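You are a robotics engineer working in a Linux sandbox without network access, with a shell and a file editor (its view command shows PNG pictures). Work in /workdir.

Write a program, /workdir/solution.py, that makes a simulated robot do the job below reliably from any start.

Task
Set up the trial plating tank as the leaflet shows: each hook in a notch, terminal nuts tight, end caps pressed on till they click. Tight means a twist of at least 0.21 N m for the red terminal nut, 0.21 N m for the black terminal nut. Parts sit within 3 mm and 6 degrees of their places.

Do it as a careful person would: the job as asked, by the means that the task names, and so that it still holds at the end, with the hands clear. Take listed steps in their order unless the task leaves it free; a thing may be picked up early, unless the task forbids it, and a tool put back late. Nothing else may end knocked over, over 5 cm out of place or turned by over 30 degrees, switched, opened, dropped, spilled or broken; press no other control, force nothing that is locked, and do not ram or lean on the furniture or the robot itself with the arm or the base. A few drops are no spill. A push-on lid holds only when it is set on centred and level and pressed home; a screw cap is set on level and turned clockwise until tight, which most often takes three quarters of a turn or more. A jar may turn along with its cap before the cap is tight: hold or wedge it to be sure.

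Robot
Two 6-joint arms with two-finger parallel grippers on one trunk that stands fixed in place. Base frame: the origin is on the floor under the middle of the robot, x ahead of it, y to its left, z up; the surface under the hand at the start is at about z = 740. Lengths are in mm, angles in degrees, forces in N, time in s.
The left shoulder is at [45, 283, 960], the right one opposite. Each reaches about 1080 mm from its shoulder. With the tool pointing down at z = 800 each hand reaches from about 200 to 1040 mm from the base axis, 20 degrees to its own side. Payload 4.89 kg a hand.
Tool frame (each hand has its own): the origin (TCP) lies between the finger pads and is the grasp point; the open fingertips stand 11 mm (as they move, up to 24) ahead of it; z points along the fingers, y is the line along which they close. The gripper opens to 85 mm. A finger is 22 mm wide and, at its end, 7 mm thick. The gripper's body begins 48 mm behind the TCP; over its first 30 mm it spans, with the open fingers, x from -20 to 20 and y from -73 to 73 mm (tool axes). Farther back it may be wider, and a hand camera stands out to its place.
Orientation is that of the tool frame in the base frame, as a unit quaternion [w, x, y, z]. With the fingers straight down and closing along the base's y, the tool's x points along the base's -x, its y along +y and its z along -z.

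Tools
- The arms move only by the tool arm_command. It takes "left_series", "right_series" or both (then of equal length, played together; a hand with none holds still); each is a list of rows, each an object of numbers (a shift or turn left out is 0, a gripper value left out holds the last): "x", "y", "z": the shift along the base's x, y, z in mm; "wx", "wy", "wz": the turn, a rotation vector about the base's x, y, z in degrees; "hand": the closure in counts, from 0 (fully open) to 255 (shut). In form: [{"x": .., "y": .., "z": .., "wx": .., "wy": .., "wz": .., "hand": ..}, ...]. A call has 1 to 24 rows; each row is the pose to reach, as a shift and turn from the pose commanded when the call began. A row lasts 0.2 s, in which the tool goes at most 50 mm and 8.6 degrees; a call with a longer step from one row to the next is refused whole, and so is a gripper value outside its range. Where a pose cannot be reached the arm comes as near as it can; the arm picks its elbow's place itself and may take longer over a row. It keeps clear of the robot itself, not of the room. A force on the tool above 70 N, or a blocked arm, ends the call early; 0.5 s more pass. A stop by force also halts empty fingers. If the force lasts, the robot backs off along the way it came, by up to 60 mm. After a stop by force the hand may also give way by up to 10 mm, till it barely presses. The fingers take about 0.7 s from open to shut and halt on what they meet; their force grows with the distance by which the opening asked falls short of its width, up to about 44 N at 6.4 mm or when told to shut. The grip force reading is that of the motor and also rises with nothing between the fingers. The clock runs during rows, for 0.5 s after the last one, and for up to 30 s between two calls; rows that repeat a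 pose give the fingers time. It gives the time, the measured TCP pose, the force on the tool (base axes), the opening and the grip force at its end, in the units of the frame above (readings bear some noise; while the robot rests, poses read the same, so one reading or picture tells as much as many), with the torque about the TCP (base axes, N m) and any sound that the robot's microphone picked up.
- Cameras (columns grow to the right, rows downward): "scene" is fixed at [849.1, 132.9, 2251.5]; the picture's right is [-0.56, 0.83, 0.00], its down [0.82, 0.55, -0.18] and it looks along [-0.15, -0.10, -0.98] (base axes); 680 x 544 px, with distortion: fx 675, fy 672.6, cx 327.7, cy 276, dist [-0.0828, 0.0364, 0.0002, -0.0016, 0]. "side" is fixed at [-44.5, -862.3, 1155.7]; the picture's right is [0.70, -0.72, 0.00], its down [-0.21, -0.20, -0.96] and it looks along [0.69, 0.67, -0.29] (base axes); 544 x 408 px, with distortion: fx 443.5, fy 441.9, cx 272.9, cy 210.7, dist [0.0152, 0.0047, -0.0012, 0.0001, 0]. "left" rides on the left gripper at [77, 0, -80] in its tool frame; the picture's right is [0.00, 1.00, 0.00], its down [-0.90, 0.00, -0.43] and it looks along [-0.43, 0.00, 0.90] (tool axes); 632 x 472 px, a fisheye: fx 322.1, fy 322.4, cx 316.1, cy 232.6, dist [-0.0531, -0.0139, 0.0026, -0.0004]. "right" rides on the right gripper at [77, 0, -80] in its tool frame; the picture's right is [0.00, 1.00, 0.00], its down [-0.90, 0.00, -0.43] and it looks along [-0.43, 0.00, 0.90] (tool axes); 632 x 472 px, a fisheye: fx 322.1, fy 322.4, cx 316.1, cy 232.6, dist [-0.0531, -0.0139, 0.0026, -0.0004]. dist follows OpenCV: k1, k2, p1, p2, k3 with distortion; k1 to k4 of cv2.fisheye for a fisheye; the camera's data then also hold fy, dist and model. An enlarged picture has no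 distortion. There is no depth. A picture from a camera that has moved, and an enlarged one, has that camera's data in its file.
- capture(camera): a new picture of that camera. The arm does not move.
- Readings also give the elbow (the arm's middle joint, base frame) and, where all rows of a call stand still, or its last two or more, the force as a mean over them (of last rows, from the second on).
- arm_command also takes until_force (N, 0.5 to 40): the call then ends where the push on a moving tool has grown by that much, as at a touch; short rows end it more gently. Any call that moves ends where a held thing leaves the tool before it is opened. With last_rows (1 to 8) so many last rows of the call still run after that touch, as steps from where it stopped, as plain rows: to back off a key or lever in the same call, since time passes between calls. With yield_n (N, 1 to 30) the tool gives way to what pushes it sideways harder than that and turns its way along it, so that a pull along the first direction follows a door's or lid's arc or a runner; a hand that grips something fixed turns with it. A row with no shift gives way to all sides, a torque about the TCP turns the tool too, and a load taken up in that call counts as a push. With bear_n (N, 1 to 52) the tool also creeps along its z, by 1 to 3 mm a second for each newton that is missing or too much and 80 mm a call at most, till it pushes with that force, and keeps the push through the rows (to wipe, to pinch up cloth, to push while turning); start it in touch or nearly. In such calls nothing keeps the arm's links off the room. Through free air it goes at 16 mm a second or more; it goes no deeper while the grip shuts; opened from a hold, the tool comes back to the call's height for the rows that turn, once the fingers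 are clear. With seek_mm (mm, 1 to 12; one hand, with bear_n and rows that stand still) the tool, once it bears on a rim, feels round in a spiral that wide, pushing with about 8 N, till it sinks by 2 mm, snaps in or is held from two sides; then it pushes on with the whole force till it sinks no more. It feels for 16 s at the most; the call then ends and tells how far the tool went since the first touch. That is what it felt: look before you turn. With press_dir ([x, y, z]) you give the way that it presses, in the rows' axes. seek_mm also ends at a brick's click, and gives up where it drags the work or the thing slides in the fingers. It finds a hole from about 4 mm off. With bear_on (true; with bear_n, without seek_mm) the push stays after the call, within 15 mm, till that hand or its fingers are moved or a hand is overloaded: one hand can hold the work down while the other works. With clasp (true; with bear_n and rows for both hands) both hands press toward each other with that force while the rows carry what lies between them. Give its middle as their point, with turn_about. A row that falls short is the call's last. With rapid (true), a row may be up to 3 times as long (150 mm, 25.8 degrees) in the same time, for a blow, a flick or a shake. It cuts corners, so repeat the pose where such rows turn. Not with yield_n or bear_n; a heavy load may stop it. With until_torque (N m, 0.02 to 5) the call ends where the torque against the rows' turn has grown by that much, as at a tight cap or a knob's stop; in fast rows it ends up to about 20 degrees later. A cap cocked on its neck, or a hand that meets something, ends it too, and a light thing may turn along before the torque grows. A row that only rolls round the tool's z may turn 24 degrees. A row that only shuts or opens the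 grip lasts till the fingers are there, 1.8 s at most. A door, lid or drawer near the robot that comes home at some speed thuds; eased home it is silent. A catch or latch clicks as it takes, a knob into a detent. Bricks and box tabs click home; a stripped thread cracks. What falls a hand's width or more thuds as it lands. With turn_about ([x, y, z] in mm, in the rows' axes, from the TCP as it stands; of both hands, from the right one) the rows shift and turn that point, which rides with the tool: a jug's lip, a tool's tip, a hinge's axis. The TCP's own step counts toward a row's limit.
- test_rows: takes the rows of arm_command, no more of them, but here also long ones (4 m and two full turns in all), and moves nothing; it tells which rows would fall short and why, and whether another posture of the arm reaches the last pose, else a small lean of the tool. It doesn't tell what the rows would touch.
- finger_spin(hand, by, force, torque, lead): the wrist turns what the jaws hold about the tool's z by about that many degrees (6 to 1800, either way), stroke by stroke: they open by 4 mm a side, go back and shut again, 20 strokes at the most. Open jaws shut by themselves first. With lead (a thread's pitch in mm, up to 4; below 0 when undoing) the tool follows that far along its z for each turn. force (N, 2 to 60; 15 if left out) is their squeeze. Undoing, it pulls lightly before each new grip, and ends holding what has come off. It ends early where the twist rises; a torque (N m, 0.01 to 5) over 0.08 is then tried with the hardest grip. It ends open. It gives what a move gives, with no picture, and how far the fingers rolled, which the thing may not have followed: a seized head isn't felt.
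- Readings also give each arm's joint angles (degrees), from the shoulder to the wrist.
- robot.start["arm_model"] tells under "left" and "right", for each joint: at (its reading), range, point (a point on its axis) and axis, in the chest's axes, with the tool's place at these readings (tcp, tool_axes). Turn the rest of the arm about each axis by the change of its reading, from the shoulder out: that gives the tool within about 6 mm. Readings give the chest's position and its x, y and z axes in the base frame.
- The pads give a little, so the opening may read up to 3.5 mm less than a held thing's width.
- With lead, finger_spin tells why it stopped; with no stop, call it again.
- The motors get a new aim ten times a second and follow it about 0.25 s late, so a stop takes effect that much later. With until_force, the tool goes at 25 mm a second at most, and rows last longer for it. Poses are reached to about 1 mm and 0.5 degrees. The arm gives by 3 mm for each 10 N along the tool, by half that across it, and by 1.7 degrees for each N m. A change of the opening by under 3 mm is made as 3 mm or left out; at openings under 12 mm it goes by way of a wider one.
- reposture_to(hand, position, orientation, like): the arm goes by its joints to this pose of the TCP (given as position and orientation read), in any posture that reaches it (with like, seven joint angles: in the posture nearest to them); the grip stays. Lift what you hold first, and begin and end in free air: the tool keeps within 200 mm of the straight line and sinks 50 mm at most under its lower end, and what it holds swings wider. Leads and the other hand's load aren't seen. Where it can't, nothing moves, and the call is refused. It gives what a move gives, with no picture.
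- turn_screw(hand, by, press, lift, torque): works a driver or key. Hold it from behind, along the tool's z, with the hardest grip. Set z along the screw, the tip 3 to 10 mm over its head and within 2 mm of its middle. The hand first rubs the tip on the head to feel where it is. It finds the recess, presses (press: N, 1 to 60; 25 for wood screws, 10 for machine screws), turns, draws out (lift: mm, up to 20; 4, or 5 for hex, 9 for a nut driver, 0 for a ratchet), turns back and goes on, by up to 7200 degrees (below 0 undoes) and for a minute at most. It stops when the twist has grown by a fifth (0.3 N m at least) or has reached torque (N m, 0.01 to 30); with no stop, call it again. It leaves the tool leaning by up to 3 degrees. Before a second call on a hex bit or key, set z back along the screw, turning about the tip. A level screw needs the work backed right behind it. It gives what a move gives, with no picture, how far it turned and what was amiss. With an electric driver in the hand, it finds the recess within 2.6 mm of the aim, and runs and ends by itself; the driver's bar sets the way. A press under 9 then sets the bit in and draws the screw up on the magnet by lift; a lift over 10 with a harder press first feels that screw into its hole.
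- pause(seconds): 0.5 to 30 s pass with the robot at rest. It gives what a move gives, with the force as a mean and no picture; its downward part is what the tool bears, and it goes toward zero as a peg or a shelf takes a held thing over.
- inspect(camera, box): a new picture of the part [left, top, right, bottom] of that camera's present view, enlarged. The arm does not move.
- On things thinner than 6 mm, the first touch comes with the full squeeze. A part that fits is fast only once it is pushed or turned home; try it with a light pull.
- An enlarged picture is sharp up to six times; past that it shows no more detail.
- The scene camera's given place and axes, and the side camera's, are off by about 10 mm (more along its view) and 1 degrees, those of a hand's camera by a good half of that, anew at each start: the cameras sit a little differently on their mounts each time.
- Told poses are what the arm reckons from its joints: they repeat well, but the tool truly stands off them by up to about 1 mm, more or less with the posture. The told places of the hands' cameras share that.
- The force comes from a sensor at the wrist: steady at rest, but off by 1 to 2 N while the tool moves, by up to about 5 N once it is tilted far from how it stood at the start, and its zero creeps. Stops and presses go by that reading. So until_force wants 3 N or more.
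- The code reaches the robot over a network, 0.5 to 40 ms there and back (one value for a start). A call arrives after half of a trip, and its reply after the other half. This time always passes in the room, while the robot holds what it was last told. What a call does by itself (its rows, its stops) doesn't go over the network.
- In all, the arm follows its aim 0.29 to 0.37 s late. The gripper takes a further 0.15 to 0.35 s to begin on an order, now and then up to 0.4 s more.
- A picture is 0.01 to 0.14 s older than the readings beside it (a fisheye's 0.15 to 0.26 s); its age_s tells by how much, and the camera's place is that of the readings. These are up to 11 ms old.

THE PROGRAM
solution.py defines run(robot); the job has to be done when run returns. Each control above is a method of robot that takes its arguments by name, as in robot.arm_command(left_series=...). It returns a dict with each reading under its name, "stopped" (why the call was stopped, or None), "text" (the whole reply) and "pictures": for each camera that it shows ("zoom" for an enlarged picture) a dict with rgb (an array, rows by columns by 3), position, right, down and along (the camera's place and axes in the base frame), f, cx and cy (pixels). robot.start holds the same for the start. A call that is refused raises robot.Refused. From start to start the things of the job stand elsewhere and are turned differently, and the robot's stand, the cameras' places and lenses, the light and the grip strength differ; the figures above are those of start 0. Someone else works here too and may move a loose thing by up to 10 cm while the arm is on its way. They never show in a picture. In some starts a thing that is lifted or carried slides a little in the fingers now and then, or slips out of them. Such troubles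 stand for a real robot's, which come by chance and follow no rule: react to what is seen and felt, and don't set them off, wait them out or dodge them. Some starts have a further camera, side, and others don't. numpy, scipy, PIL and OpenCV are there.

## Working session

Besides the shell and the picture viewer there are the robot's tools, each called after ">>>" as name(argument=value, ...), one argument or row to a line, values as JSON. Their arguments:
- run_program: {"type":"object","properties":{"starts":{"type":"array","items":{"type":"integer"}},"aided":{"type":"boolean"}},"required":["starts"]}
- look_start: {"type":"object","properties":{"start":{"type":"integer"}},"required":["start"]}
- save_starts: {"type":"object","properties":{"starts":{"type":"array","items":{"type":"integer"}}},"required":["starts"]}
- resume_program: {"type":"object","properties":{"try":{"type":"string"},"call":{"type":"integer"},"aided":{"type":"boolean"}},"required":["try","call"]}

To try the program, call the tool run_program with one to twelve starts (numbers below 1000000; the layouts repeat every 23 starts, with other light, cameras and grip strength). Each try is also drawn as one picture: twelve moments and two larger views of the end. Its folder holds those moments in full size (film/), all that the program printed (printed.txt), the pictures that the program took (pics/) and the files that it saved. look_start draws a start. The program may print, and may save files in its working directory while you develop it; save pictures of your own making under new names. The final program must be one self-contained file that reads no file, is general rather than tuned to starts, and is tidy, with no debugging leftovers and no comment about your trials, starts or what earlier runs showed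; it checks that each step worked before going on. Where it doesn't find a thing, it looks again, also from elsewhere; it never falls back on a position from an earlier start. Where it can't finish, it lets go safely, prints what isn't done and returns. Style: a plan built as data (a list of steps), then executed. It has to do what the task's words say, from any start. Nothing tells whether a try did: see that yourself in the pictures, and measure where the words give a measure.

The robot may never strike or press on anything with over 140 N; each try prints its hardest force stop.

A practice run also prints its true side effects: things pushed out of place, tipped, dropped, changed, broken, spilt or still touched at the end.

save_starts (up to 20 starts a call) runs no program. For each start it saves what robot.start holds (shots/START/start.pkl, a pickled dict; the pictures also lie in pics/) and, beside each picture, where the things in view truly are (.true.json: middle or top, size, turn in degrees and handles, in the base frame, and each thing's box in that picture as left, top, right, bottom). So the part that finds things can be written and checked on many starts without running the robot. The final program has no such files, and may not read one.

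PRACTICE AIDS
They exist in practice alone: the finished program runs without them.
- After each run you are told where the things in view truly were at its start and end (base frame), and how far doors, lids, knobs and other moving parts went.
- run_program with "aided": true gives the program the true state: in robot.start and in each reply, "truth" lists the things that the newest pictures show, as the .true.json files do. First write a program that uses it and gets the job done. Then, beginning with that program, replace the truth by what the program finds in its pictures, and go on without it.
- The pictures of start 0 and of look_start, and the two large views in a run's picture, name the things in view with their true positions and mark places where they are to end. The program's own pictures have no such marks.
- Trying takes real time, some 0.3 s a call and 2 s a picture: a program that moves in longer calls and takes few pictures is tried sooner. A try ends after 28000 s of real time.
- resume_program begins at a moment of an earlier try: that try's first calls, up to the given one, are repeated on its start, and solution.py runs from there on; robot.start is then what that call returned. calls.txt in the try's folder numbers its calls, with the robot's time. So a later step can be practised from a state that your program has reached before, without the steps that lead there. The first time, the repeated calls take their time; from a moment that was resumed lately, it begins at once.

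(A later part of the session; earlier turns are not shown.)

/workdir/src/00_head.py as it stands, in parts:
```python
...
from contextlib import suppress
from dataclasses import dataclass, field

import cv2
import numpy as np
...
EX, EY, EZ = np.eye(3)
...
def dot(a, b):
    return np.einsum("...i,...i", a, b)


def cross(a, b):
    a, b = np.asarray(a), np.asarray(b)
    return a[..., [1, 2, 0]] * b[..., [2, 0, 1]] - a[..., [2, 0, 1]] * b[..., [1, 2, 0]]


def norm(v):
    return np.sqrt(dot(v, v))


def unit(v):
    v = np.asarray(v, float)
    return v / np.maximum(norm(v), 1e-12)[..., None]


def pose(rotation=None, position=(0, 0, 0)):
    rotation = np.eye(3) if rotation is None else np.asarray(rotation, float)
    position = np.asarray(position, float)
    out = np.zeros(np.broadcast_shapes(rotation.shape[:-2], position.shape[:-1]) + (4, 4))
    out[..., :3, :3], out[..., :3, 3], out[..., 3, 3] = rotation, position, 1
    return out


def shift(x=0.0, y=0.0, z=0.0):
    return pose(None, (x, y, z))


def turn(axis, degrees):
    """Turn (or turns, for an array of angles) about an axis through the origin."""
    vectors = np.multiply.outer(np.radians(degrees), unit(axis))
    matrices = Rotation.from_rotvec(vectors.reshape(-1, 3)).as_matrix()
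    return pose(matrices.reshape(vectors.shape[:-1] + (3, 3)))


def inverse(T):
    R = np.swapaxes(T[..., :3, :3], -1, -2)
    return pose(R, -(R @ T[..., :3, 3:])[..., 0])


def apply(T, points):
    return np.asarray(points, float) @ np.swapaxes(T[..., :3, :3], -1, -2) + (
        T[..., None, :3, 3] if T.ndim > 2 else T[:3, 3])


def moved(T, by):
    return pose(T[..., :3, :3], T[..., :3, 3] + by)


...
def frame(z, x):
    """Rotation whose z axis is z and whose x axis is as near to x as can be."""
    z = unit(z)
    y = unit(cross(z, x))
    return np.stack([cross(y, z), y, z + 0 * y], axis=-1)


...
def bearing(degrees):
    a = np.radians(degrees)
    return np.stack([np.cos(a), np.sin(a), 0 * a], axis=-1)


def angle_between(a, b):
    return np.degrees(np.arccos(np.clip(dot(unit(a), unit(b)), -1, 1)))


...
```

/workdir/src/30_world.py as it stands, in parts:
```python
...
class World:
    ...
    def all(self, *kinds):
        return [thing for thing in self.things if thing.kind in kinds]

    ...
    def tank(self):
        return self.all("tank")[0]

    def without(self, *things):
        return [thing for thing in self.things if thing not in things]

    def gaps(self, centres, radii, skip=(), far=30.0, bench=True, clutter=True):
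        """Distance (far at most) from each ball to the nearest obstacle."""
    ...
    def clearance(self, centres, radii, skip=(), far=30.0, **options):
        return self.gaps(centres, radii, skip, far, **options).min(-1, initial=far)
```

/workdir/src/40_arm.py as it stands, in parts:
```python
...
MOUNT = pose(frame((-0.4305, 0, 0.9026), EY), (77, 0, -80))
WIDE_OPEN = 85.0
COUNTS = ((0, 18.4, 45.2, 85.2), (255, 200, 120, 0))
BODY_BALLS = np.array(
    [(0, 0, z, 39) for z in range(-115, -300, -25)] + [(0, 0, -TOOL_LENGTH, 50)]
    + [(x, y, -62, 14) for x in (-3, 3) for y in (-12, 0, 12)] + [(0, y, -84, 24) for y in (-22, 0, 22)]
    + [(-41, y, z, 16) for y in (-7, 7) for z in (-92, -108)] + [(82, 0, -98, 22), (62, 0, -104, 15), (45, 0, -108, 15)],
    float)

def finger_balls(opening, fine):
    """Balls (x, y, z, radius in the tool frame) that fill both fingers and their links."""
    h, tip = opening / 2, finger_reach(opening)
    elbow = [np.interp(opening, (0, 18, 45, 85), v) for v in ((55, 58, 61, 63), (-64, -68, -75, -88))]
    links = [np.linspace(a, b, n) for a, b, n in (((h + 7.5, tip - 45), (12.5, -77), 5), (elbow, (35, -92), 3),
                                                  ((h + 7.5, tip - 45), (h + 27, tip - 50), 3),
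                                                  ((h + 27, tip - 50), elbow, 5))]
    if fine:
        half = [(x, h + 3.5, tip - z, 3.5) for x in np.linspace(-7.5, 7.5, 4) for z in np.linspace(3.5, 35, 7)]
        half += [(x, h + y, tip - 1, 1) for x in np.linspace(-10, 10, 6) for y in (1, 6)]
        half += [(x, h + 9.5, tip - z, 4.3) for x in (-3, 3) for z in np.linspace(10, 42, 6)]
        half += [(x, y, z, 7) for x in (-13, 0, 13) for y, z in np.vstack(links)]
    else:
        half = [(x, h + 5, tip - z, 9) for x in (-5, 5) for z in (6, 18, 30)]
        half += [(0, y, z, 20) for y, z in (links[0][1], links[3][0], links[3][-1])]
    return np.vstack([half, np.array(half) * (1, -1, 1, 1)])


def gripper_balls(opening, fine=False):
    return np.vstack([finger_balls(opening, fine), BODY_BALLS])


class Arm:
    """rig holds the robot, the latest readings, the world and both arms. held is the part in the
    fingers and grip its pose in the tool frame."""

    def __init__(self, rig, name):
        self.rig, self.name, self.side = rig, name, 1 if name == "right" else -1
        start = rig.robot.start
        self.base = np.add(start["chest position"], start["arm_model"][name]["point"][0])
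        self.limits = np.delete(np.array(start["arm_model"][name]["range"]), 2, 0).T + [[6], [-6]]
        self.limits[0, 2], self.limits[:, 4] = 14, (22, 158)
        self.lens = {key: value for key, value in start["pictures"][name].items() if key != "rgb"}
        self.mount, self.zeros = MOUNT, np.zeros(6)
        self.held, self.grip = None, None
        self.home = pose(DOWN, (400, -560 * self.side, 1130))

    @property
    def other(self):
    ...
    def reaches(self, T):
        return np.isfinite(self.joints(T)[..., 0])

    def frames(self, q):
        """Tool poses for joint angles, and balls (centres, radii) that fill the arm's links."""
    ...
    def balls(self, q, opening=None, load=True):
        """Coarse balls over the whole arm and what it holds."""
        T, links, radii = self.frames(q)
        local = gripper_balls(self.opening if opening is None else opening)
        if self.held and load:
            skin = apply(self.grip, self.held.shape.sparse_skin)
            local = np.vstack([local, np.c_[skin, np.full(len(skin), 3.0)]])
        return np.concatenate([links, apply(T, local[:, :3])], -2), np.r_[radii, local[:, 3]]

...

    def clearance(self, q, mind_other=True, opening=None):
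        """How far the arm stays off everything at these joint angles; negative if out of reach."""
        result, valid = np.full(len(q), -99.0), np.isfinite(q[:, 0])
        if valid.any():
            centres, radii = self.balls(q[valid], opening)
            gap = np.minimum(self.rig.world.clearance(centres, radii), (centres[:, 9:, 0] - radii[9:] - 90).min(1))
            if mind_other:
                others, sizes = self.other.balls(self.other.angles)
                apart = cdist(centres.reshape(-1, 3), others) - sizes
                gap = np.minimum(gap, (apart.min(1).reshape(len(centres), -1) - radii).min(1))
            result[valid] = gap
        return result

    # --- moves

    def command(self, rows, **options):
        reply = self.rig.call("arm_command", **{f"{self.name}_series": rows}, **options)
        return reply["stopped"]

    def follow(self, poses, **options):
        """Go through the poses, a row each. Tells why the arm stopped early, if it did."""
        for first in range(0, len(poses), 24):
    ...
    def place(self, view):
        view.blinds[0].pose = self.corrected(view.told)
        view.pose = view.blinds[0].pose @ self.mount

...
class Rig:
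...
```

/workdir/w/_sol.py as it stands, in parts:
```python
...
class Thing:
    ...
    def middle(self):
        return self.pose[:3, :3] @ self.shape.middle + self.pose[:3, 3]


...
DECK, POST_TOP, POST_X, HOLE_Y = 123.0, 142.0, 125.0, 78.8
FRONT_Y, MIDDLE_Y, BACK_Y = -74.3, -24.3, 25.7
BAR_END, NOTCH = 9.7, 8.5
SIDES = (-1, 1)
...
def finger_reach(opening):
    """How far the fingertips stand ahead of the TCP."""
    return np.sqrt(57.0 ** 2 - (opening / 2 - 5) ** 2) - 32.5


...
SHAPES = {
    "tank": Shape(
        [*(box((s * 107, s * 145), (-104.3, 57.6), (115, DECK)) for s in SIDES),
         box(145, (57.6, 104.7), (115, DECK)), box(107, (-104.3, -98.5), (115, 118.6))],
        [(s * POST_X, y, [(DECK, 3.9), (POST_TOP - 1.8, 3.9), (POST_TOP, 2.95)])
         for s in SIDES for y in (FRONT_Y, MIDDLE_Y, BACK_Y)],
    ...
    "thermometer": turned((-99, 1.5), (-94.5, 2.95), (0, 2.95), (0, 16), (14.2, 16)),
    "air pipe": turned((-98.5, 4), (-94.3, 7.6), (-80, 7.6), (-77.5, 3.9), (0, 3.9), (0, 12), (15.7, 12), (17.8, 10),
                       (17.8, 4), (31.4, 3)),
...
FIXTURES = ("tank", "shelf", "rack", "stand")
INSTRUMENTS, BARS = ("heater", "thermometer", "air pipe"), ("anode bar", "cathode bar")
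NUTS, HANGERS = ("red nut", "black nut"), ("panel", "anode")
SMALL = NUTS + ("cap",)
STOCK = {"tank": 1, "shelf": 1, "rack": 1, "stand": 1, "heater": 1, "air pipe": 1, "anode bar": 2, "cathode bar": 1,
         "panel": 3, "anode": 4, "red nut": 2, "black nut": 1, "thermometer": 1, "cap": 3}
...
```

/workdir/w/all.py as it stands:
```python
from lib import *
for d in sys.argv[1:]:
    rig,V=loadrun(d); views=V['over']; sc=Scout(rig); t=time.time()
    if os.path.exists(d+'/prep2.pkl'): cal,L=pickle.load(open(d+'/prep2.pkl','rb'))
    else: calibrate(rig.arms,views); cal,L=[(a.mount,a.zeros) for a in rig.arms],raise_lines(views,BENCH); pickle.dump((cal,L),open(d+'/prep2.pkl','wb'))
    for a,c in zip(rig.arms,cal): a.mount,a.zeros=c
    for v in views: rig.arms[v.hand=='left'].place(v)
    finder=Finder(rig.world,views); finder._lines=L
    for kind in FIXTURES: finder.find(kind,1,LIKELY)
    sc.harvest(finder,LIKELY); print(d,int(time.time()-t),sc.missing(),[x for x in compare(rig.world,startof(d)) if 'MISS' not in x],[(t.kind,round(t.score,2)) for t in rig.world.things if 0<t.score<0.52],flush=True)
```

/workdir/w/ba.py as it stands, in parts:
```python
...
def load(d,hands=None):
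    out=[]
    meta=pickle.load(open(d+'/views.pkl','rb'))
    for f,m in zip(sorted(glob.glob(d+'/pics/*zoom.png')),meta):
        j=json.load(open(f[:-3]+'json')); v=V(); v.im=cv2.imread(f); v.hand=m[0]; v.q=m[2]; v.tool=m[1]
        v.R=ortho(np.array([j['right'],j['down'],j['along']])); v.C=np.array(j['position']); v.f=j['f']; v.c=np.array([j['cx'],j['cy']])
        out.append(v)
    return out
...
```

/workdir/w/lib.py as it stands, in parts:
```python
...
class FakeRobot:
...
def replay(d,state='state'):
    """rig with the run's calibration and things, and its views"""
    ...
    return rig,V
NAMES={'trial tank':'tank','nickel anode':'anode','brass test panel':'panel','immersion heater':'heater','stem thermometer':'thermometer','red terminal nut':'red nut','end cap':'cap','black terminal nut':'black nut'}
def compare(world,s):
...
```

```bash
cd /workdir; export OMP_NUM_THREADS=1 OPENBLAS_NUM_THREADS=1
python3 - <<'EOF'
p='src/00_head.py'; s=open(p).read()
s=s.replace("from dataclasses import dataclass, field\n","from dataclasses import dataclass, field\nfrom functools import cache\n")
open(p,'w').write(s)
p='src/40_arm.py'; s=open(p).read()
a=s.index('def finger_balls'); b=s.index('class Arm:')
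s=s[:a]+'''@cache
def gripper_balls(opening, fine=False):
    """Balls (x, y, z, radius in the tool frame) that fill the fingers, their links and the body."""
    h, tip = opening / 2, finger_reach(opening)
    elbow = [np.interp(opening, (0, 18, 45, 85), v) for v in ((55, 58, 61, 63), (-64, -68, -75, -88))]
    links = [np.linspace(a, b, n) for a, b, n in (((h + 7.5, tip - 45), (12.5, -77), 5), (elbow, (35, -92), 3),
                                                  ((h + 7.5, tip - 45), (h + 27, tip - 50), 3),
                                                  ((h + 27, tip - 50), elbow, 5))]
    if fine:
        half = [(x, h + 3.5, tip - z, 3.5) for x in np.linspace(-7.5, 7.5, 4) for z in np.linspace(3.5, 35, 7)]
        half += [(x, h + y, tip - 1, 1) for x in np.linspace(-8, 8, 5) for y in (1, 6)]
        half += [(x, h + 9.5, tip - z, 4.3) for x in (-3, 3) for z in np.linspace(10, 42, 6)]
        half += [(x, y, z, 8.5) for x in (-13, 0, 13) for y, z in np.vstack(links)]
    else:
        half = [(x, h + 5, tip - z, 9) for x in (-5, 5) for z in (6, 18, 30)]
        half += [(0, y, z, 20) for y, z in (links[0][1], links[3][0], links[3][-1])]
    return np.vstack([half, np.array(half) * (1, -1, 1, 1), BODY_BALLS + (0, 0, 0, 3 * fine)])


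'''+s[b:]
s=s.replace("local = gripper_balls(self.opening if opening is None else opening)","local = gripper_balls(round(self.opening) if opening is None else opening)")
open(p,'w').write(s)
EOF
cat > src/70_grips.py <<'EOF'
# ---------------------------------------------------------------------------------------------
# Grips. A hold is the tool's pose in the frame of the part that it holds.
# ---------------------------------------------------------------------------------------------

ALL_ROUND = bearing(np.arange(0, 180, 15))
GAPE, NARROW_GAPE = 14.0, 7.0


def grip_sites(kind):
    """Where a part may be pinched: a point between the pads, the axes along which they may close, the width."""
    if kind in HANGERS:
        thickness = np.ptp(SHAPES[kind].boxes[-1, :, 1])
        return ([((0, y, z), [EX], 20) for y, z in ((0, 6), (2, -4), (9.7, -14), (9.7, -24))]
                + [((0, 9.8, z), [EX], 38) for z in (-47, -65, -88)]
                + [((0, 0, 0), [EY], 23.4)] + [((0, 9.8, z), [EY], thickness) for z in (-55, -85)])
    if kind in BARS:
        ridges = SHAPES[kind].boxes[3:, :, 0].mean(1)
        return ([((x, 0, 7), [EY], 13.2) for x in (0, -18, 18, -36, 36, -65, 65)]
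                + [((x, 0, 7.5), [EZ], 15) for x in ridges])
    if kind in SMALL:
        height, width = SHAPES[kind].bounds[1, 2], 2 * SHAPES[kind].bounds[1, 0]
        return [((0, 0, 0.62 * height), ALL_ROUND, width), ((0, 0, height / 2), [EZ], height)]
    head, rod = {"heater": (26, 13.6), "thermometer": (32, 5.9), "air pipe": (24, 7.8)}[kind]
    return [((0, 0, 18 if kind == "heater" else 9), ALL_ROUND, head)] + [((0, 0, z), ALL_ROUND[::2], rod) for z in (-30, -60)]


def looseness(kind, holds, width):
    """A cost for each hold, from how little of the pads touches the part; infinite if it cannot be had."""
    shape, tip = SHAPES[kind], finger_reach(width)
    pad = np.array([(x, 0, tip - z) for x in range(-10, 11, 2) for z in np.r_[0.5:8, 9:36:2]])
    touch = np.all([shape.distance(apply(holds, pad + EY * side * (width / 2 - 0.5))) < 0 for side in SIDES], 0)
    weight = touch / np.maximum(touch.sum(1, keepdims=True), 1)
    centre = weight @ pad
    grasp = np.sqrt((weight * norm(pad - centre[:, None]) ** 2).sum(1)) + 0.1
    bite = (touch * (tip - pad[:, 2])).max(1) + 0.1
    lever = norm(apply(inverse(holds), shape.middle[None])[:, 0] - centre)
    cost = 7 / bite + (0.12 if kind in BARS else 0.025) * lever / grasp + 0.08 * np.abs(centre[:, 0])
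    balls = gripper_balls(width + NARROW_GAPE, True)
    for back in (0, 20, 45):
        usable = np.nonzero((bite > 2) & np.isfinite(cost))[0]
        gap = shape.distance(apply(holds[usable] @ shift(z=-back), balls[:, :3])) - balls[:, 3]
        cost[usable[gap.min(1) < 2.5]] = np.inf
    return np.where(bite > 2, cost, np.inf)


@cache
def grips(kind):
    """Holds, their widths and their costs."""
    found = []
    for anchor, axes, width in grip_sites(kind):
        ways = np.array([(apply(turn(axis, np.arange(0, 360, 15)), [EX if axis[2] else EZ])[:, 0], [axis] * 24) for axis in axes])
        z, y = ways.transpose(1, 0, 2, 3).reshape(2, -1, 3)
        depths = (-2, 1.5, 4, 7) if kind in SMALL + INSTRUMENTS else (0, 2, 3.5, 6, 10)
        holds = np.vstack([pose(frame(z, cross(y, z)), anchor + z * (depth - finger_reach(width))) for depth in depths])
        cost = looseness(kind, holds, width)
        holds, cost = holds[np.isfinite(cost)], cost[np.isfinite(cost)]
        found += [(holds @ turn(EZ, flip), np.full(len(cost), float(width)), cost) for flip in (0, 180)]
    return tuple(np.concatenate(column) for column in zip(*found))


def rests(kind):
    """The ways in which a part lies stable on the bench (which way is down in its frame), and how
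    many further moves each of them calls for."""
    if kind in HANGERS:
        return [((0, -89, -20.5), 0), (EY, 0.3), ((47.5, 0, 9), 0.3), ((-47.5, 0, 9), 0.3)]
    if kind in BARS:
        return [(-EZ, 0), (EZ, 1)]
    around = bearing(np.arange(0, 360, 15))
    if kind in SMALL:
        return [(-EZ, 0), (EZ, 2)] + [(way, 1) for way in around]
    slope = {"heater": 0.068, "thermometer": 0.138, "air pipe": 0.047}[kind]
    return [(way - slope * EZ, 0) for way in around]


@dataclass(eq=False)
class Step:
    """Seat a part of a kind at a place in the tank's frame."""
    label: str
    kind: str
    place: tuple

    @property
    def turns(self):
        """How the part may be turned about the vertical."""
        return (0,) if self.kind in HANGERS else (0, 180) if self.kind in BARS + ("heater",) else range(0, 360, 15)

    @property
    def entry(self):
        """How far over its seat the part is quite free."""
        return 125 if self.kind in HANGERS else 100 if self.kind in INSTRUMENTS else POST_TOP - self.place[2]

    @property
    def drops(self):
        """How far over its seat it may be let go."""
        return (0, 3, 6) if self.kind in HANGERS + INSTRUMENTS else (0,)


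@dataclass
class Move:
    """What to do next with a part: pick, seat, pass or rest it. The part is to be at the pose, and
    the arm's tool at the hold, its fingers open by gape more than the width."""
    cost: float
    action: str = None
    arm: Arm = None
    pose: np.ndarray = None
    hold: np.ndarray = None
    width: float = 0.0
    gape: float = GAPE
    drop: float = 0.0
    way_out: np.ndarray = None


NO_MOVE = Move(np.inf)
PASS_COST, REST_COST, STAND_OFF = 2.0, 4.5, 70.0


def tilt_of(tools):
    return angle_between(tools[..., :3, 2], -EZ)


def cheapest(moves):
    return min(moves, key=lambda move: move.cost, default=NO_MOVE)


class Planner:
    """Chooses the moves that take one part to the seat of a step; with no step, to a free place on the bench."""

    def __init__(self, rig, part, step):
        self.rig, self.world, self.part, self.step = rig, rig.world, part, step
        self.holds, self.widths, self.costs = grips(part.kind)
        self.skip, self._takers, self._places = (part,), {}, None

    def strain(self, arm, tools, opening, stand_off=None):
        """A cost for the tool at each pose, from its tilt and from how near it comes to things and
        to the joints' limits; infinite where it cannot be. stand_off is a shift that must be free too."""
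        q, cost = arm.joints(tools), (tilt_of(tools) / 55) ** 2
        cost += np.maximum(0, 1 - np.minimum(q - arm.limits[0], arm.limits[1] - q).min(1) / 15)
        cost[~np.isfinite(cost)] = np.inf
        balls, worst, snagged = gripper_balls(opening, True), np.full(len(tools), 9.0), np.zeros(len(tools), bool)
        for share in (0,) if stand_off is None else (0, 1, 0.15, 0.4, 0.7):
            k = np.nonzero(np.isfinite(cost))[0]
            there = moved(tools[k], share * np.broadcast_to(stand_off, (len(tools), 3))[k]) if share else tools[k]
            centres = apply(there, balls[:, :3])
            gap = np.where((centres[..., 2] - balls[:, 3]).min(1) < self.world.top + 0.2, -1.0, 9.0)
            gap[gap > 0] = self.world.clearance(centres[gap > 0], balls[:, 3], self.skip, 5, bench=False, clutter=False)
            if share in (0, 1):
                links = arm.clearance(arm.joints(there[gap > 1]), False, opening, self.skip, links_only=not share)
                gap[gap > 1] = np.where(links > 4, gap[gap > 1], -1)
                snagged[k[gap > 1]] |= self.world.snags(centres[gap > 1, ::3], balls[::3, 3])
            worst[k] = np.minimum(worst[k], gap)
            cost[worst < 1] = np.inf
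        return cost + 0.3 * np.maximum(4.5 - worst, 0) + 2.5 * snagged

    def seating(self, arm, hold, width):
        """The best way to seat the part with this hold."""
        step = self.step
        if step is None or not self.suits(hold[None], width)[0]:
            return NO_MOVE
        seats = self.world.tank.pose @ shift(*step.place) @ turn(EZ, np.array(step.turns))
        for drop in step.drops:
            tools = moved(seats, drop * EZ) @ hold
            cost = self.strain(arm, tools, width + 10, (step.entry + 25) * EZ) + 0.15 * drop
            usable = np.isfinite(cost)
            cost[usable] = np.maximum(cost[usable], self.strain(arm, tools[usable], width + 10, -STAND_OFF * tools[usable, :3, 2]))
            if np.isfinite(cost).any():
                effort = np.nan_to_num(np.abs(arm.joints(tools)[:, 5])) / 400
                return Move(cost.min(), "seat", arm, seats[(cost + effort).argmin()], hold, width, drop=drop)
        return NO_MOVE

    def suits(self, holds, widths):
        """Which holds can seat this kind of part at all."""
        kind, tilt = self.part.kind, tilt_of(holds)
        tips = holds[:, :3, 3] + holds[:, :3, 2] * np.reshape(finger_reach(widths), (-1, 1))
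        if kind in SMALL:
            return (tilt < 5) & (tips[:, 2] > (7 if kind in NUTS else 3))
        if kind in BARS:
            return (tilt < 50) & (np.abs(holds[:, 1, 1]) > 0.9) & (np.abs(tips[:, 0]) < 45)
        return (tilt < 50) & (tips[:, 2] > (-15 if kind in HANGERS else -4))

    def takers(self, arm):
        """The best ways for an arm to seat the part if it may take it as it likes."""
        if arm not in self._takers:
            options = np.nonzero(self.suits(self.holds, self.widths))[0] if self.step else np.zeros(0, int)
            if len(self.step.turns if self.step else ()) > 2:
                options = options[np.abs(self.holds[options, 1, 1]) > 0.999]
            merit = self.costs[options] + (tilt_of(self.holds[options]) / 55) ** 2
            moves = [(k, self.seating(arm, self.holds[k], self.widths[k]))
                     for k in options[np.argsort(merit)][:140 if self.part.kind in BARS else 14]]
            self._takers[arm] = sorted(((move.cost + self.costs[k], move) for k, move in moves if move.action),
                                       key=lambda pair: pair[0])
        return self._takers[arm]

    def passing(self, arm, hold, width, limit):
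        """The best way to hand the part to the other arm for seating."""
        own = gripper_balls(width + GAPE, True)
        own_tree = cKDTree(np.vstack([apply(hold @ shift(z=-back), own[:, :3]) for back in (0, 25)]))
        rolls = turn(EZ, np.arange(0, 360, 45) if self.step and len(self.step.turns) > 2 else np.zeros(1))
        tries = 0
        for cost, taker in self.takers(arm.other):
            if cost + PASS_COST >= limit or tries > 5:
                break
            balls = gripper_balls(taker.width + GAPE, True)
            for theirs in rolls @ taker.hold:
                distance, nearest = own_tree.query(apply(theirs, balls[:, :3]), 6)
                if (distance - balls[:, 3:] - own[nearest % len(own), 3]).min() > 3:
                    tries += 1
                    strain, where = self.meeting(arm, hold, width, theirs, taker.width)
                    if np.isfinite(strain):
                        return Move(cost + PASS_COST + strain, "pass", arm.other, where, theirs, taker.width)
        return NO_MOVE

    def meeting(self, arm, hold, width, theirs, their_width):
        """Cost and pose of the part at which both arms can have their holds on it."""
        level = frame(-(hold[:3, 2] + theirs[:3, 2]) + 1e-3, hold[:3, 2] - theirs[:3, 2] + 1e-3 * EX).T
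        turns = np.array([turn(EZ, np.arange(0, 360, 20)) @ turn(EX, a) @ turn(EY, b) @ pose(level)
                          for a in (0, -35, 35, -70, 70) for b in (0, -25, 25)]).reshape(-1, 4, 4)
        places = np.array([(x, y, self.world.top + z) for x in (400, 500) for y in (0, -150, 150) for z in (170, 280)])
        poses = moved(turns @ shift(*-self.part.shape.middle), places[:, None]).reshape(-1, 4, 4)
        over_tank = (np.abs(apply(inverse(self.world.tank.pose), places)[:, :2]) < (190, 150)).all(1)
        cost = np.repeat((places[:, 2] - self.world.top) / 500 + over_tank, len(turns))
        sides = ((arm, hold, width), (arm.other, theirs, their_width))
        for one, its, _ in sides:
            for tools in (poses @ its, poses @ its @ shift(z=-STAND_OFF)):
                q = one.joints(tools)
                cost += 0.1 * (tilt_of(tools) / 55) ** 2 + np.maximum(0, 1 - np.minimum(q - one.limits[0], one.limits[1] - q).min(1) / 20)
        best = np.argsort(cost)[:min(60, np.isfinite(cost).sum())]
        for k in np.array_split(best, 4):
            if not len(k):
                break
            joints = [one.joints(poses[k] @ its) for one, its, _ in sides]
            (a, a_sizes), (b, b_sizes) = (one.balls(q, size + GAPE, False) for (one, _, size), q in zip(sides, joints))
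            apart = norm(a[:, :, None] - b[:, None]) - a_sizes[:, None] - b_sizes
            gap = np.minimum(apart[:, :LINKS].min((1, 2)), apart[:, :, :LINKS].min((1, 2)))
            for one, its, size in sides:
                for back in (0, STAND_OFF):
                    gap = np.minimum(gap, one.clearance(one.joints(poses[k] @ its @ shift(z=-back)), False, size + GAPE, self.skip))
            gap = np.minimum(gap, self.world.clearance(apply(poses[k], self.part.shape.sparse_skin), 0, self.skip))
            if gap.max() > 25:
                return cost[k[(gap > 25).argmax()]], poses[k[(gap > 25).argmax()]]
        return np.inf, None

    def free_places(self):
        """The two roomiest places near the front of the bench."""
        if self._places is None:
            cells = np.array([(x, y, self.world.top + 8) for x in range(350, 520, 25) for y in range(-500, 500, 25)], float)
            merit = self.world.gaps(cells, 0, self.skip, 150, bench=False) - 0.08 * np.abs(cells[:, 1]) - 0.1 * np.abs(cells[:, 0] - 420)
            first = cells[merit.argmax()]
            self._places = [first, cells[(merit - 1e3 * (norm(cells - first) < 180)).argmax()]]
        return self._places

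    def resting(self, arm, hold, width):
        """The best way to put the part down where it is easy to take up again."""
        shape, poses, cost = self.part.shape, [], []
        for down, further in rests(self.part.kind):
            lying = pose(frame(-unit(down), (0.6, 0.1, 0.8)).T) @ shift(*-shape.middle)
            if tilt_of(lying @ hold) < 62 and abs((lying @ hold)[2, 1]) < 0.3:
                lying = moved(lying, EZ * (1 - apply(lying, shape.skin)[:, 2].min()))
                poses += [moved(turn(EZ, np.arange(0, 360, 30)) @ lying, (*place[:2], self.world.top)) for place in self.free_places()]
                cost += [REST_COST * (1 + further)] * 24
        if not poses:
            return NO_MOVE
        poses, cost = np.vstack(poses), np.array(cost)
        cost += 0.15 * np.maximum(0, 30 - self.world.clearance(apply(poses, shape.sparse_skin), 0, self.skip, bench=False))
        cost += self.strain(arm, poses @ hold, width + GAPE, -STAND_OFF * (poses @ hold)[:, :3, 2])
        return Move(cost.min(), "rest", arm, poses[cost.argmin()], hold, width) if np.isfinite(cost.min()) else NO_MOVE

    def onward(self, arm, hold, width, limit=np.inf):
        """The best next move for an arm that has this hold on the part."""
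        best = self.seating(arm, hold, width)
        if min(best.cost, limit) > PASS_COST + 0.5:
            best = cheapest([best, self.passing(arm, hold, width, min(best.cost, limit))])
        if min(best.cost, limit) > REST_COST:
            best = cheapest([best, self.resting(arm, hold, width)])
        return best

    def way_out(self, arm, hold, width):
        """Cost and tool poses of the best way to take the part out into free air."""
        part, tool = self.part, self.part.pose @ hold
        skin, balls = apply(part.pose, part.shape.skin), gripper_balls(width, True)
        loose = [thing for thing in self.world.without(part) if thing.kind in STOCK and thing.kind not in FIXTURES and not thing.seat]
        axis = np.linspace(0, part.shape.bounds[0, 2], 30)[:, None] * EZ
        holders = [thing for thing in self.world.all("stand", "tank") if (part.kind in INSTRUMENTS or part.seat)
                   and thing.shape.distance(apply(inverse(thing.pose) @ part.pose, axis)).min() < -1.5]
        back, headings = -tool[:3, 2], bearing(np.degrees(np.arctan2(-tool[1, 2], -tool[0, 2])) + np.array([0, 45, -45, 90, -90, 180]))
        ways = [[part.pose[:3, 2] * 125]] if holders else [[70 * EZ], [150 * EZ], [6 * EZ, 130 * back]] + [
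            [rise * EZ, run * way, 70 * EZ] for run in (30, 80, 150) for rise in (5, 22) for way in headings]
        fixed, best = [part, *loose, *holders], (np.inf, None)
        allowed = np.minimum(self.world.gaps(skin, 0, fixed, bench=False, clutter=False) - 1, 1.5)
        for number, legs in enumerate(ways):
            if 0.03 * number > best[0]:
                break
            corners = np.cumsum(legs, 0)
            shifts = np.vstack([np.linspace(a, b, int(norm(b - a) / 5) + 2)[1:] for a, b in zip([0 * EZ, *corners], corners)])
            if (self.world.clearance(skin + corners[-1], 0, [part], 12) < 10 or not arm.reaches(moved(tool, shifts)).all()
                    or (self.world.gaps(skin + shifts[:, None], 0, fixed, 3, bench=False, clutter=False) < allowed).any()
                    or arm.clearance(arm.joints(moved(tool, corners[-1:])), False, width, [part])[0] < 4
                    or self.world.clearance(apply(moved(tool, shifts[::2]), balls[:, :3]), balls[:, 3], [part, *loose], 3, clutter=False).min() < 0.2):
                continue
            brushes = self.world.clearance(skin + shifts[:, None], 0, self.world.without(*loose), 3, bench=False, clutter=False).min() < -1
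            cost = 0.03 * number + 2 * brushes
            best = min(best, (cost, moved(tool, corners)), key=lambda pair: pair[0])
        return best

    def picking(self):
        """The best way to pick the part up from where it lies."""
        options, tools = [], self.part.pose @ self.holds
        for arm, width in itertools.product(self.rig.arms, np.unique(self.widths)):
            k = np.nonzero((self.widths == width) & (tilt_of(tools) < 80) & (np.abs(tools[:, 2, 1]) < 0.6))[0]
            for gape, extra in ((GAPE, 0), (NARROW_GAPE, 1)):
                cost = self.strain(arm, tools[k], width + gape, -STAND_OFF * tools[k, :3, 2]) + self.costs[k] + extra
                cost += 3 * np.abs(tools[k, 2, 1]) * (abs(self.part.pose[2, 2]) < 0.3)
                for failed in self.part.failed:
                    cost += 2 * np.exp(-norm(self.holds[k, :3, 3] - failed[:3, 3]) / 12)
                options += [(c, arm, j, gape) for c, j in zip(cost, k) if np.isfinite(c)]
                k = k[~np.isfinite(cost)]
        best, tried = NO_MOVE, []
        for cost, arm, k, gape in sorted(options, key=lambda option: option[0]):
            hold, width = self.holds[k], self.widths[k]
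            if cost >= best.cost or len(tried) > 150:
                break
            if any(one is arm and dot(hold[:3, :3], other[:3, :3]).min() > 0.99 and norm(hold[:3, 3] - other[:3, 3]) < 9
                   for one, other in tried):
                continue
            onward = self.onward(arm, hold, width, best.cost - cost).cost
            tried += [(arm, hold)] * bool(np.isfinite(onward))
            if cost + onward < best.cost:
                extra, way_out = self.way_out(arm, hold, width)
                best = cheapest([best, Move(cost + onward + extra, "pick", arm, self.part.pose, hold, width, gape, 0, way_out)])
        return best


EOF
python3 - <<'EOF'
p='/workdir/src/40_arm.py'; s=open(p).read()
a=s.index('    def clearance(self, q'); b=s.index('    # --- moves')
s=s[:a]+'''    def clearance(self, q, mind_other=True, opening=None, skip=None, links_only=False):
        """How far the arm stays off everything at these joint angles; negative if out of reach.
        With things to skip, what it holds is left out too."""
        result, valid = np.full(len(q), -99.0), np.isfinite(q[:, 0])
        if valid.any():
            centres, radii = self.frames(q[valid])[1:] if links_only else self.balls(q[valid], opening, skip is None)
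            gap = np.minimum(self.rig.world.clearance(centres, radii, skip or ()), (centres[:, 9:, 0] - radii[9:] - 90).min(1))
            if mind_other:
                others, sizes = self.other.balls(self.other.angles)
                apart = cdist(centres.reshape(-1, 3), others) - sizes
                gap = np.minimum(gap, (apart.min(1).reshape(len(centres), -1) - radii).min(1))
            result[valid] = gap
        return result

'''+s[b:]
s=s.replace("WIDE_OPEN = 85.0\n","WIDE_OPEN, LINKS = 85.0, 14\n")
open(p,'w').write(s)
p='/workdir/src/30_world.py'; s=open(p).read()
s=s.rstrip()+'''

    def snags(self, centres, radii):
        """Which sets of balls touch clutter."""
        return self.clearance(centres, radii, self.things, 1, bench=False) < 0


'''
open(p,'w').write(s)
EOF
cat > src/90_job.py <<'EOF'
# ---------------------------------------------------------------------------------------------
# The job, in the leaflet's order
# ---------------------------------------------------------------------------------------------

ON_BAR, IN_NOTCH = DECK + BAR_END, DECK + NOTCH
PLAN = [
    Step("heater in its hole", "heater", (-70, HOLE_Y, DECK)),
    Step("thermometer in its hole", "thermometer", (0, HOLE_Y, DECK)),
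    Step("air pipe in its hole", "air pipe", (70, HOLE_Y, DECK)),
    Step("front anode bar", "anode bar", (0, FRONT_Y, DECK)),
    Step("cathode bar", "cathode bar", (0, MIDDLE_Y, DECK)),
    Step("back anode bar", "anode bar", (0, BACK_Y, DECK)),
    Step("front red nut", "red nut", (POST_X, FRONT_Y, ON_BAR)),
    Step("black nut", "black nut", (-POST_X, MIDDLE_Y, ON_BAR)),
    Step("back red nut", "red nut", (POST_X, BACK_Y, ON_BAR)),
    Step("front end cap", "cap", (-POST_X, FRONT_Y, ON_BAR)),
    Step("middle end cap", "cap", (POST_X, MIDDLE_Y, ON_BAR)),
    Step("back end cap", "cap", (-POST_X, BACK_Y, ON_BAR)),
    *(Step(f"panel at {x} mm", "panel", (x, MIDDLE_Y, IN_NOTCH)) for x in (-60, 0, 60)),
    *(Step(f"{name} anode at {x} mm", "anode", (x, y, IN_NOTCH))
      for name, y in (("front", FRONT_Y), ("back", BACK_Y)) for x in (-40, 40)),
]
EOF
cat >> w/lib.py <<'EOF'
def surveyof(s): return [d for d in sorted(glob.glob(f'/workdir/runs/01[12]_start{s}'))][-1]
def world_of(s):
    rig=Rig(FakeRobot(s)); S=pickle.load(open(surveyof(s)+'/state.pkl','rb'))
    for a,c in zip(rig.arms,S['cal']): a.mount,a.zeros=c
    rig.world.things=[Thing(k,SHAPES[k],T,sc) for k,T,sc,_ in S['things']]; rig.world.top=S['top']; rig.world.clutter=cKDTree(S['clutter']); return rig
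EOF
cat > w/p1.py <<'EOF'
from lib import *
def desc(m,part):
    if not m.action: return 'NONE'
    h=m.hold; tip=h[:3,3]+h[:3,2]*finger_reach(m.width)
    return f"{m.action} {m.arm.name[0]} c{m.cost:.1f} w{m.width:.0f} tip{tip.round().astype(int).tolist()} rel{tilt_of(h):.0f} tilt{tilt_of(m.pose@h):.0f}"+(f" drop{m.drop}" if m.drop else '')+(' narrow' if m.gape<GAPE else '')
if __name__=='__main__':
  for s in map(int,sys.argv[1:]):
    rig=world_of(s); W=rig.world; print('== start',s)
    for step in PLAN:
        t=time.time(); c=[(Planner(rig,p,step),p) for p in W.all(step.kind) if not p.seat]
        c=[(pl.picking(),pl,p) for pl,p in c]
        if not c: continue
        m,pl,p=min(c,key=lambda x:x[0].cost); o=pl.onward(m.arm,m.hold,m.width) if m.action else NO_MOVE
        print(f'{step.label[:16]:16s}',p.middle.round().astype(int),int(angle_between(p.pose[:3,2],EZ)),desc(m,p),'|',desc(o,p),f'{time.time()-t:.1f}s',flush=True)
        p.pose=W.tank.pose@shift(*step.place); p.seat=step
EOF
python3 - <<'EOF'
import sys; sys.path.insert(0,'/workdir/w')
from lib import *
for k in ('heater','thermometer','anode bar','red nut','cap','panel'):
    t=time.time(); h,w,c=grips(k); print(k,len(h),np.unique(w,return_counts=True),np.percentile(c,[0,25,50,75]),round(time.time()-t,1))
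EOF
python3 w/p1.py 1
```

```text
heater 3576 (array([13.6, 26. ]), array([1728, 1848])) [0.29 0.71 0.89 1.24] 0.2
thermometer 3384 (array([ 5.9, 32. ]), array([1464, 1920])) [0.26 0.86 1.14 1.47] 0.1
anode bar 1360 (array([13.2, 15. ]), array([956, 404])) [0.24 0.82 1.22 1.65] 0.1
red nut 2448 (array([22. , 27.2]), array([ 192, 2256])) [0.48 0.66 0.8  1.15] 0.1
cap 2400 (array([18. , 18.1]), array([2208,  192])) [0.42 0.64 0.85 1.18] 0.1
panel 1702 (array([ 2. , 20. , 23.4, 38. ]), array([294, 646, 190, 572])) [0.26 0.47 0.65 0.89] 0.0
== start 1
heater in its ho [624 236 820] 0 pick r c0.6 w26 tip[0, 0, 11] rel0 tilt0 | seat r c0.0 w26 tip[0, 0, 11] rel0 tilt0 0.9s
thermometer in i [715 343 762] 96 pick l c5.0 w6 tip[0, 7, -32] rel75 tilt22 | pass r c3.7 w32 tip[0, 0, 5] rel0 tilt37 0.8s
air pipe in its  [568 226 816] 0 NONE | NONE 4.8s
front anode bar  [656  64 761] 0 pick r c0.4 w13 tip[0, 0, -3] rel0 tilt1 | seat r c0.0 w13 tip[0, 0, -3] rel0 tilt0 2.7s
cathode bar      [650 106 761] 0 pick r c0.7 w13 tip[0, 0, -3] rel0 tilt1 | seat r c0.0 w13 tip[0, 0, -3] rel0 tilt0 0.3s
back anode bar   [662  23 761] 0 pick l c2.2 w13 tip[13, 0, -2] rel30 tilt30 | seat l c0.4 w13 tip[13, 0, -2] rel30 tilt30 2.7s
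front red nut    [ 443 -287  750] 0 pick r c0.7 w27 tip[0, 0, 10] rel0 tilt1 | seat r c0.0 w27 tip[0, 0, 10] rel0 tilt0 1.5s
black nut        [ 438 -358  751] 0 pick r c0.7 w27 tip[0, 0, 10] rel0 tilt1 | seat r c0.0 w27 tip[0, 0, 10] rel0 tilt0 2.0s
back red nut     [ 600 -558  754] 90 pick r c6.8 w27 tip[-5, -1, 9] rel45 tilt46 | rest r c5.2 w27 tip[-5, -1, 9] rel45 tilt45 0.6s
front end cap    [ 398 -133  749] 0 pick r c0.5 w18 tip[0, 0, 4] rel0 tilt1 | seat r c0.0 w18 tip[0, 0, 4] rel0 tilt0 6.0s
middle end cap   [ 589 -633  749] 1 pick r c0.5 w18 tip[0, 0, 4] rel0 tilt1 | seat r c0.0 w18 tip[0, 0, 4] rel0 tilt0 2.4s
back end cap     [ 316 -505  748] 1 pick l c5.2 w18 tip[0, -2, 4] rel15 tilt14 | rest l c4.6 w18 tip[0, -2, 4] rel15 tilt15 4.7s
panel at -60 mm  [ 523 -407  751] 89 pick r c3.7 w20 tip[0, 10, -14] rel90 tilt1 | pass l c3.1 w23 tip[0, 0, -10] rel0 tilt45 2.0s
panel at 0 mm    [ 468 -106  760] 100 pick l c4.3 w2 tip[9, 10, -80] rel120 tilt20 | pass r c3.4 w23 tip[0, 0, -10] rel0 tilt60 1.5s
panel at 60 mm   [ 746 -471  749] 71 pick r c4.4 w38 tip[0, 4, -90] rel75 tilt3 | pass l c3.0 w23 tip[0, 0, -10] rel0 tilt38 0.3s
front anode at - [ 508 -482  744] 77 pick r c4.2 w38 tip[0, 0, -50] rel75 tilt3 | pass l c3.4 w23 tip[0, 0, -10] rel0 tilt38 2.1s
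front anode at 4 [ 768 -178  744] 77 NONE | NONE 1.0s
back anode at -4 [ 700 -401  750] 72 NONE | NONE 0.9s
back anode at 40 [ 765 -361  778] 40 NONE | NONE 0.8s
```

```bash
cd /workdir && ls && wc -l src/*.py w/*.py
```

```text
pics
runs
shots
solution.py
src
start0
w
   116 src/00_head.py
   136 src/10_shape.py
    80 src/15_models.py
   161 src/20_fit.py
    51 src/30_world.py
   298 src/40_arm.py
   158 src/50_lines.py
   294 src/55_detect.py
   221 src/60_scout.py
   331 src/70_grips.py
    22 src/90_job.py
  1868 w/_sol.py
    10 w/all.py
    78 w/ba.py
    21 w/d1.py
    25 w/d2.py
    24 w/d3.py
    19 w/d4.py
    34 w/dev.py
    28 w/dimfit.py
    26 w/dims.py
    17 w/e1.py
    23 w/e2.py
    31 w/e3.py
    23 w/grid.py
    88 w/lib.py
    50 w/lines.py
     6 w/mk.py
    15 w/p1.py
    32 w/s1.py
    23 w/s2.py
     6 w/s3.py
    13 w/sheet.py
    11 w/t1.py
     7 w/t2.py
     4 w/t3.py
    23 w/t4.py
    18 w/t5.py
    17 w/t6.py
    41 w/trace.py
     5 w/u1.py
     5 w/u10.py
     5 w/u11.py
    11 w/u12.py
    16 w/u13.py
    11 w/u14.py
     9 w/u15.py
     8 w/u16.py
    11 w/u2.py
    10 w/u3.py
     3 w/u4.py
     9 w/u5.py
     9 w/u6.py
    11 w/u7.py
     8 w/u8.py
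     5 w/u9.py
  4585 total
```

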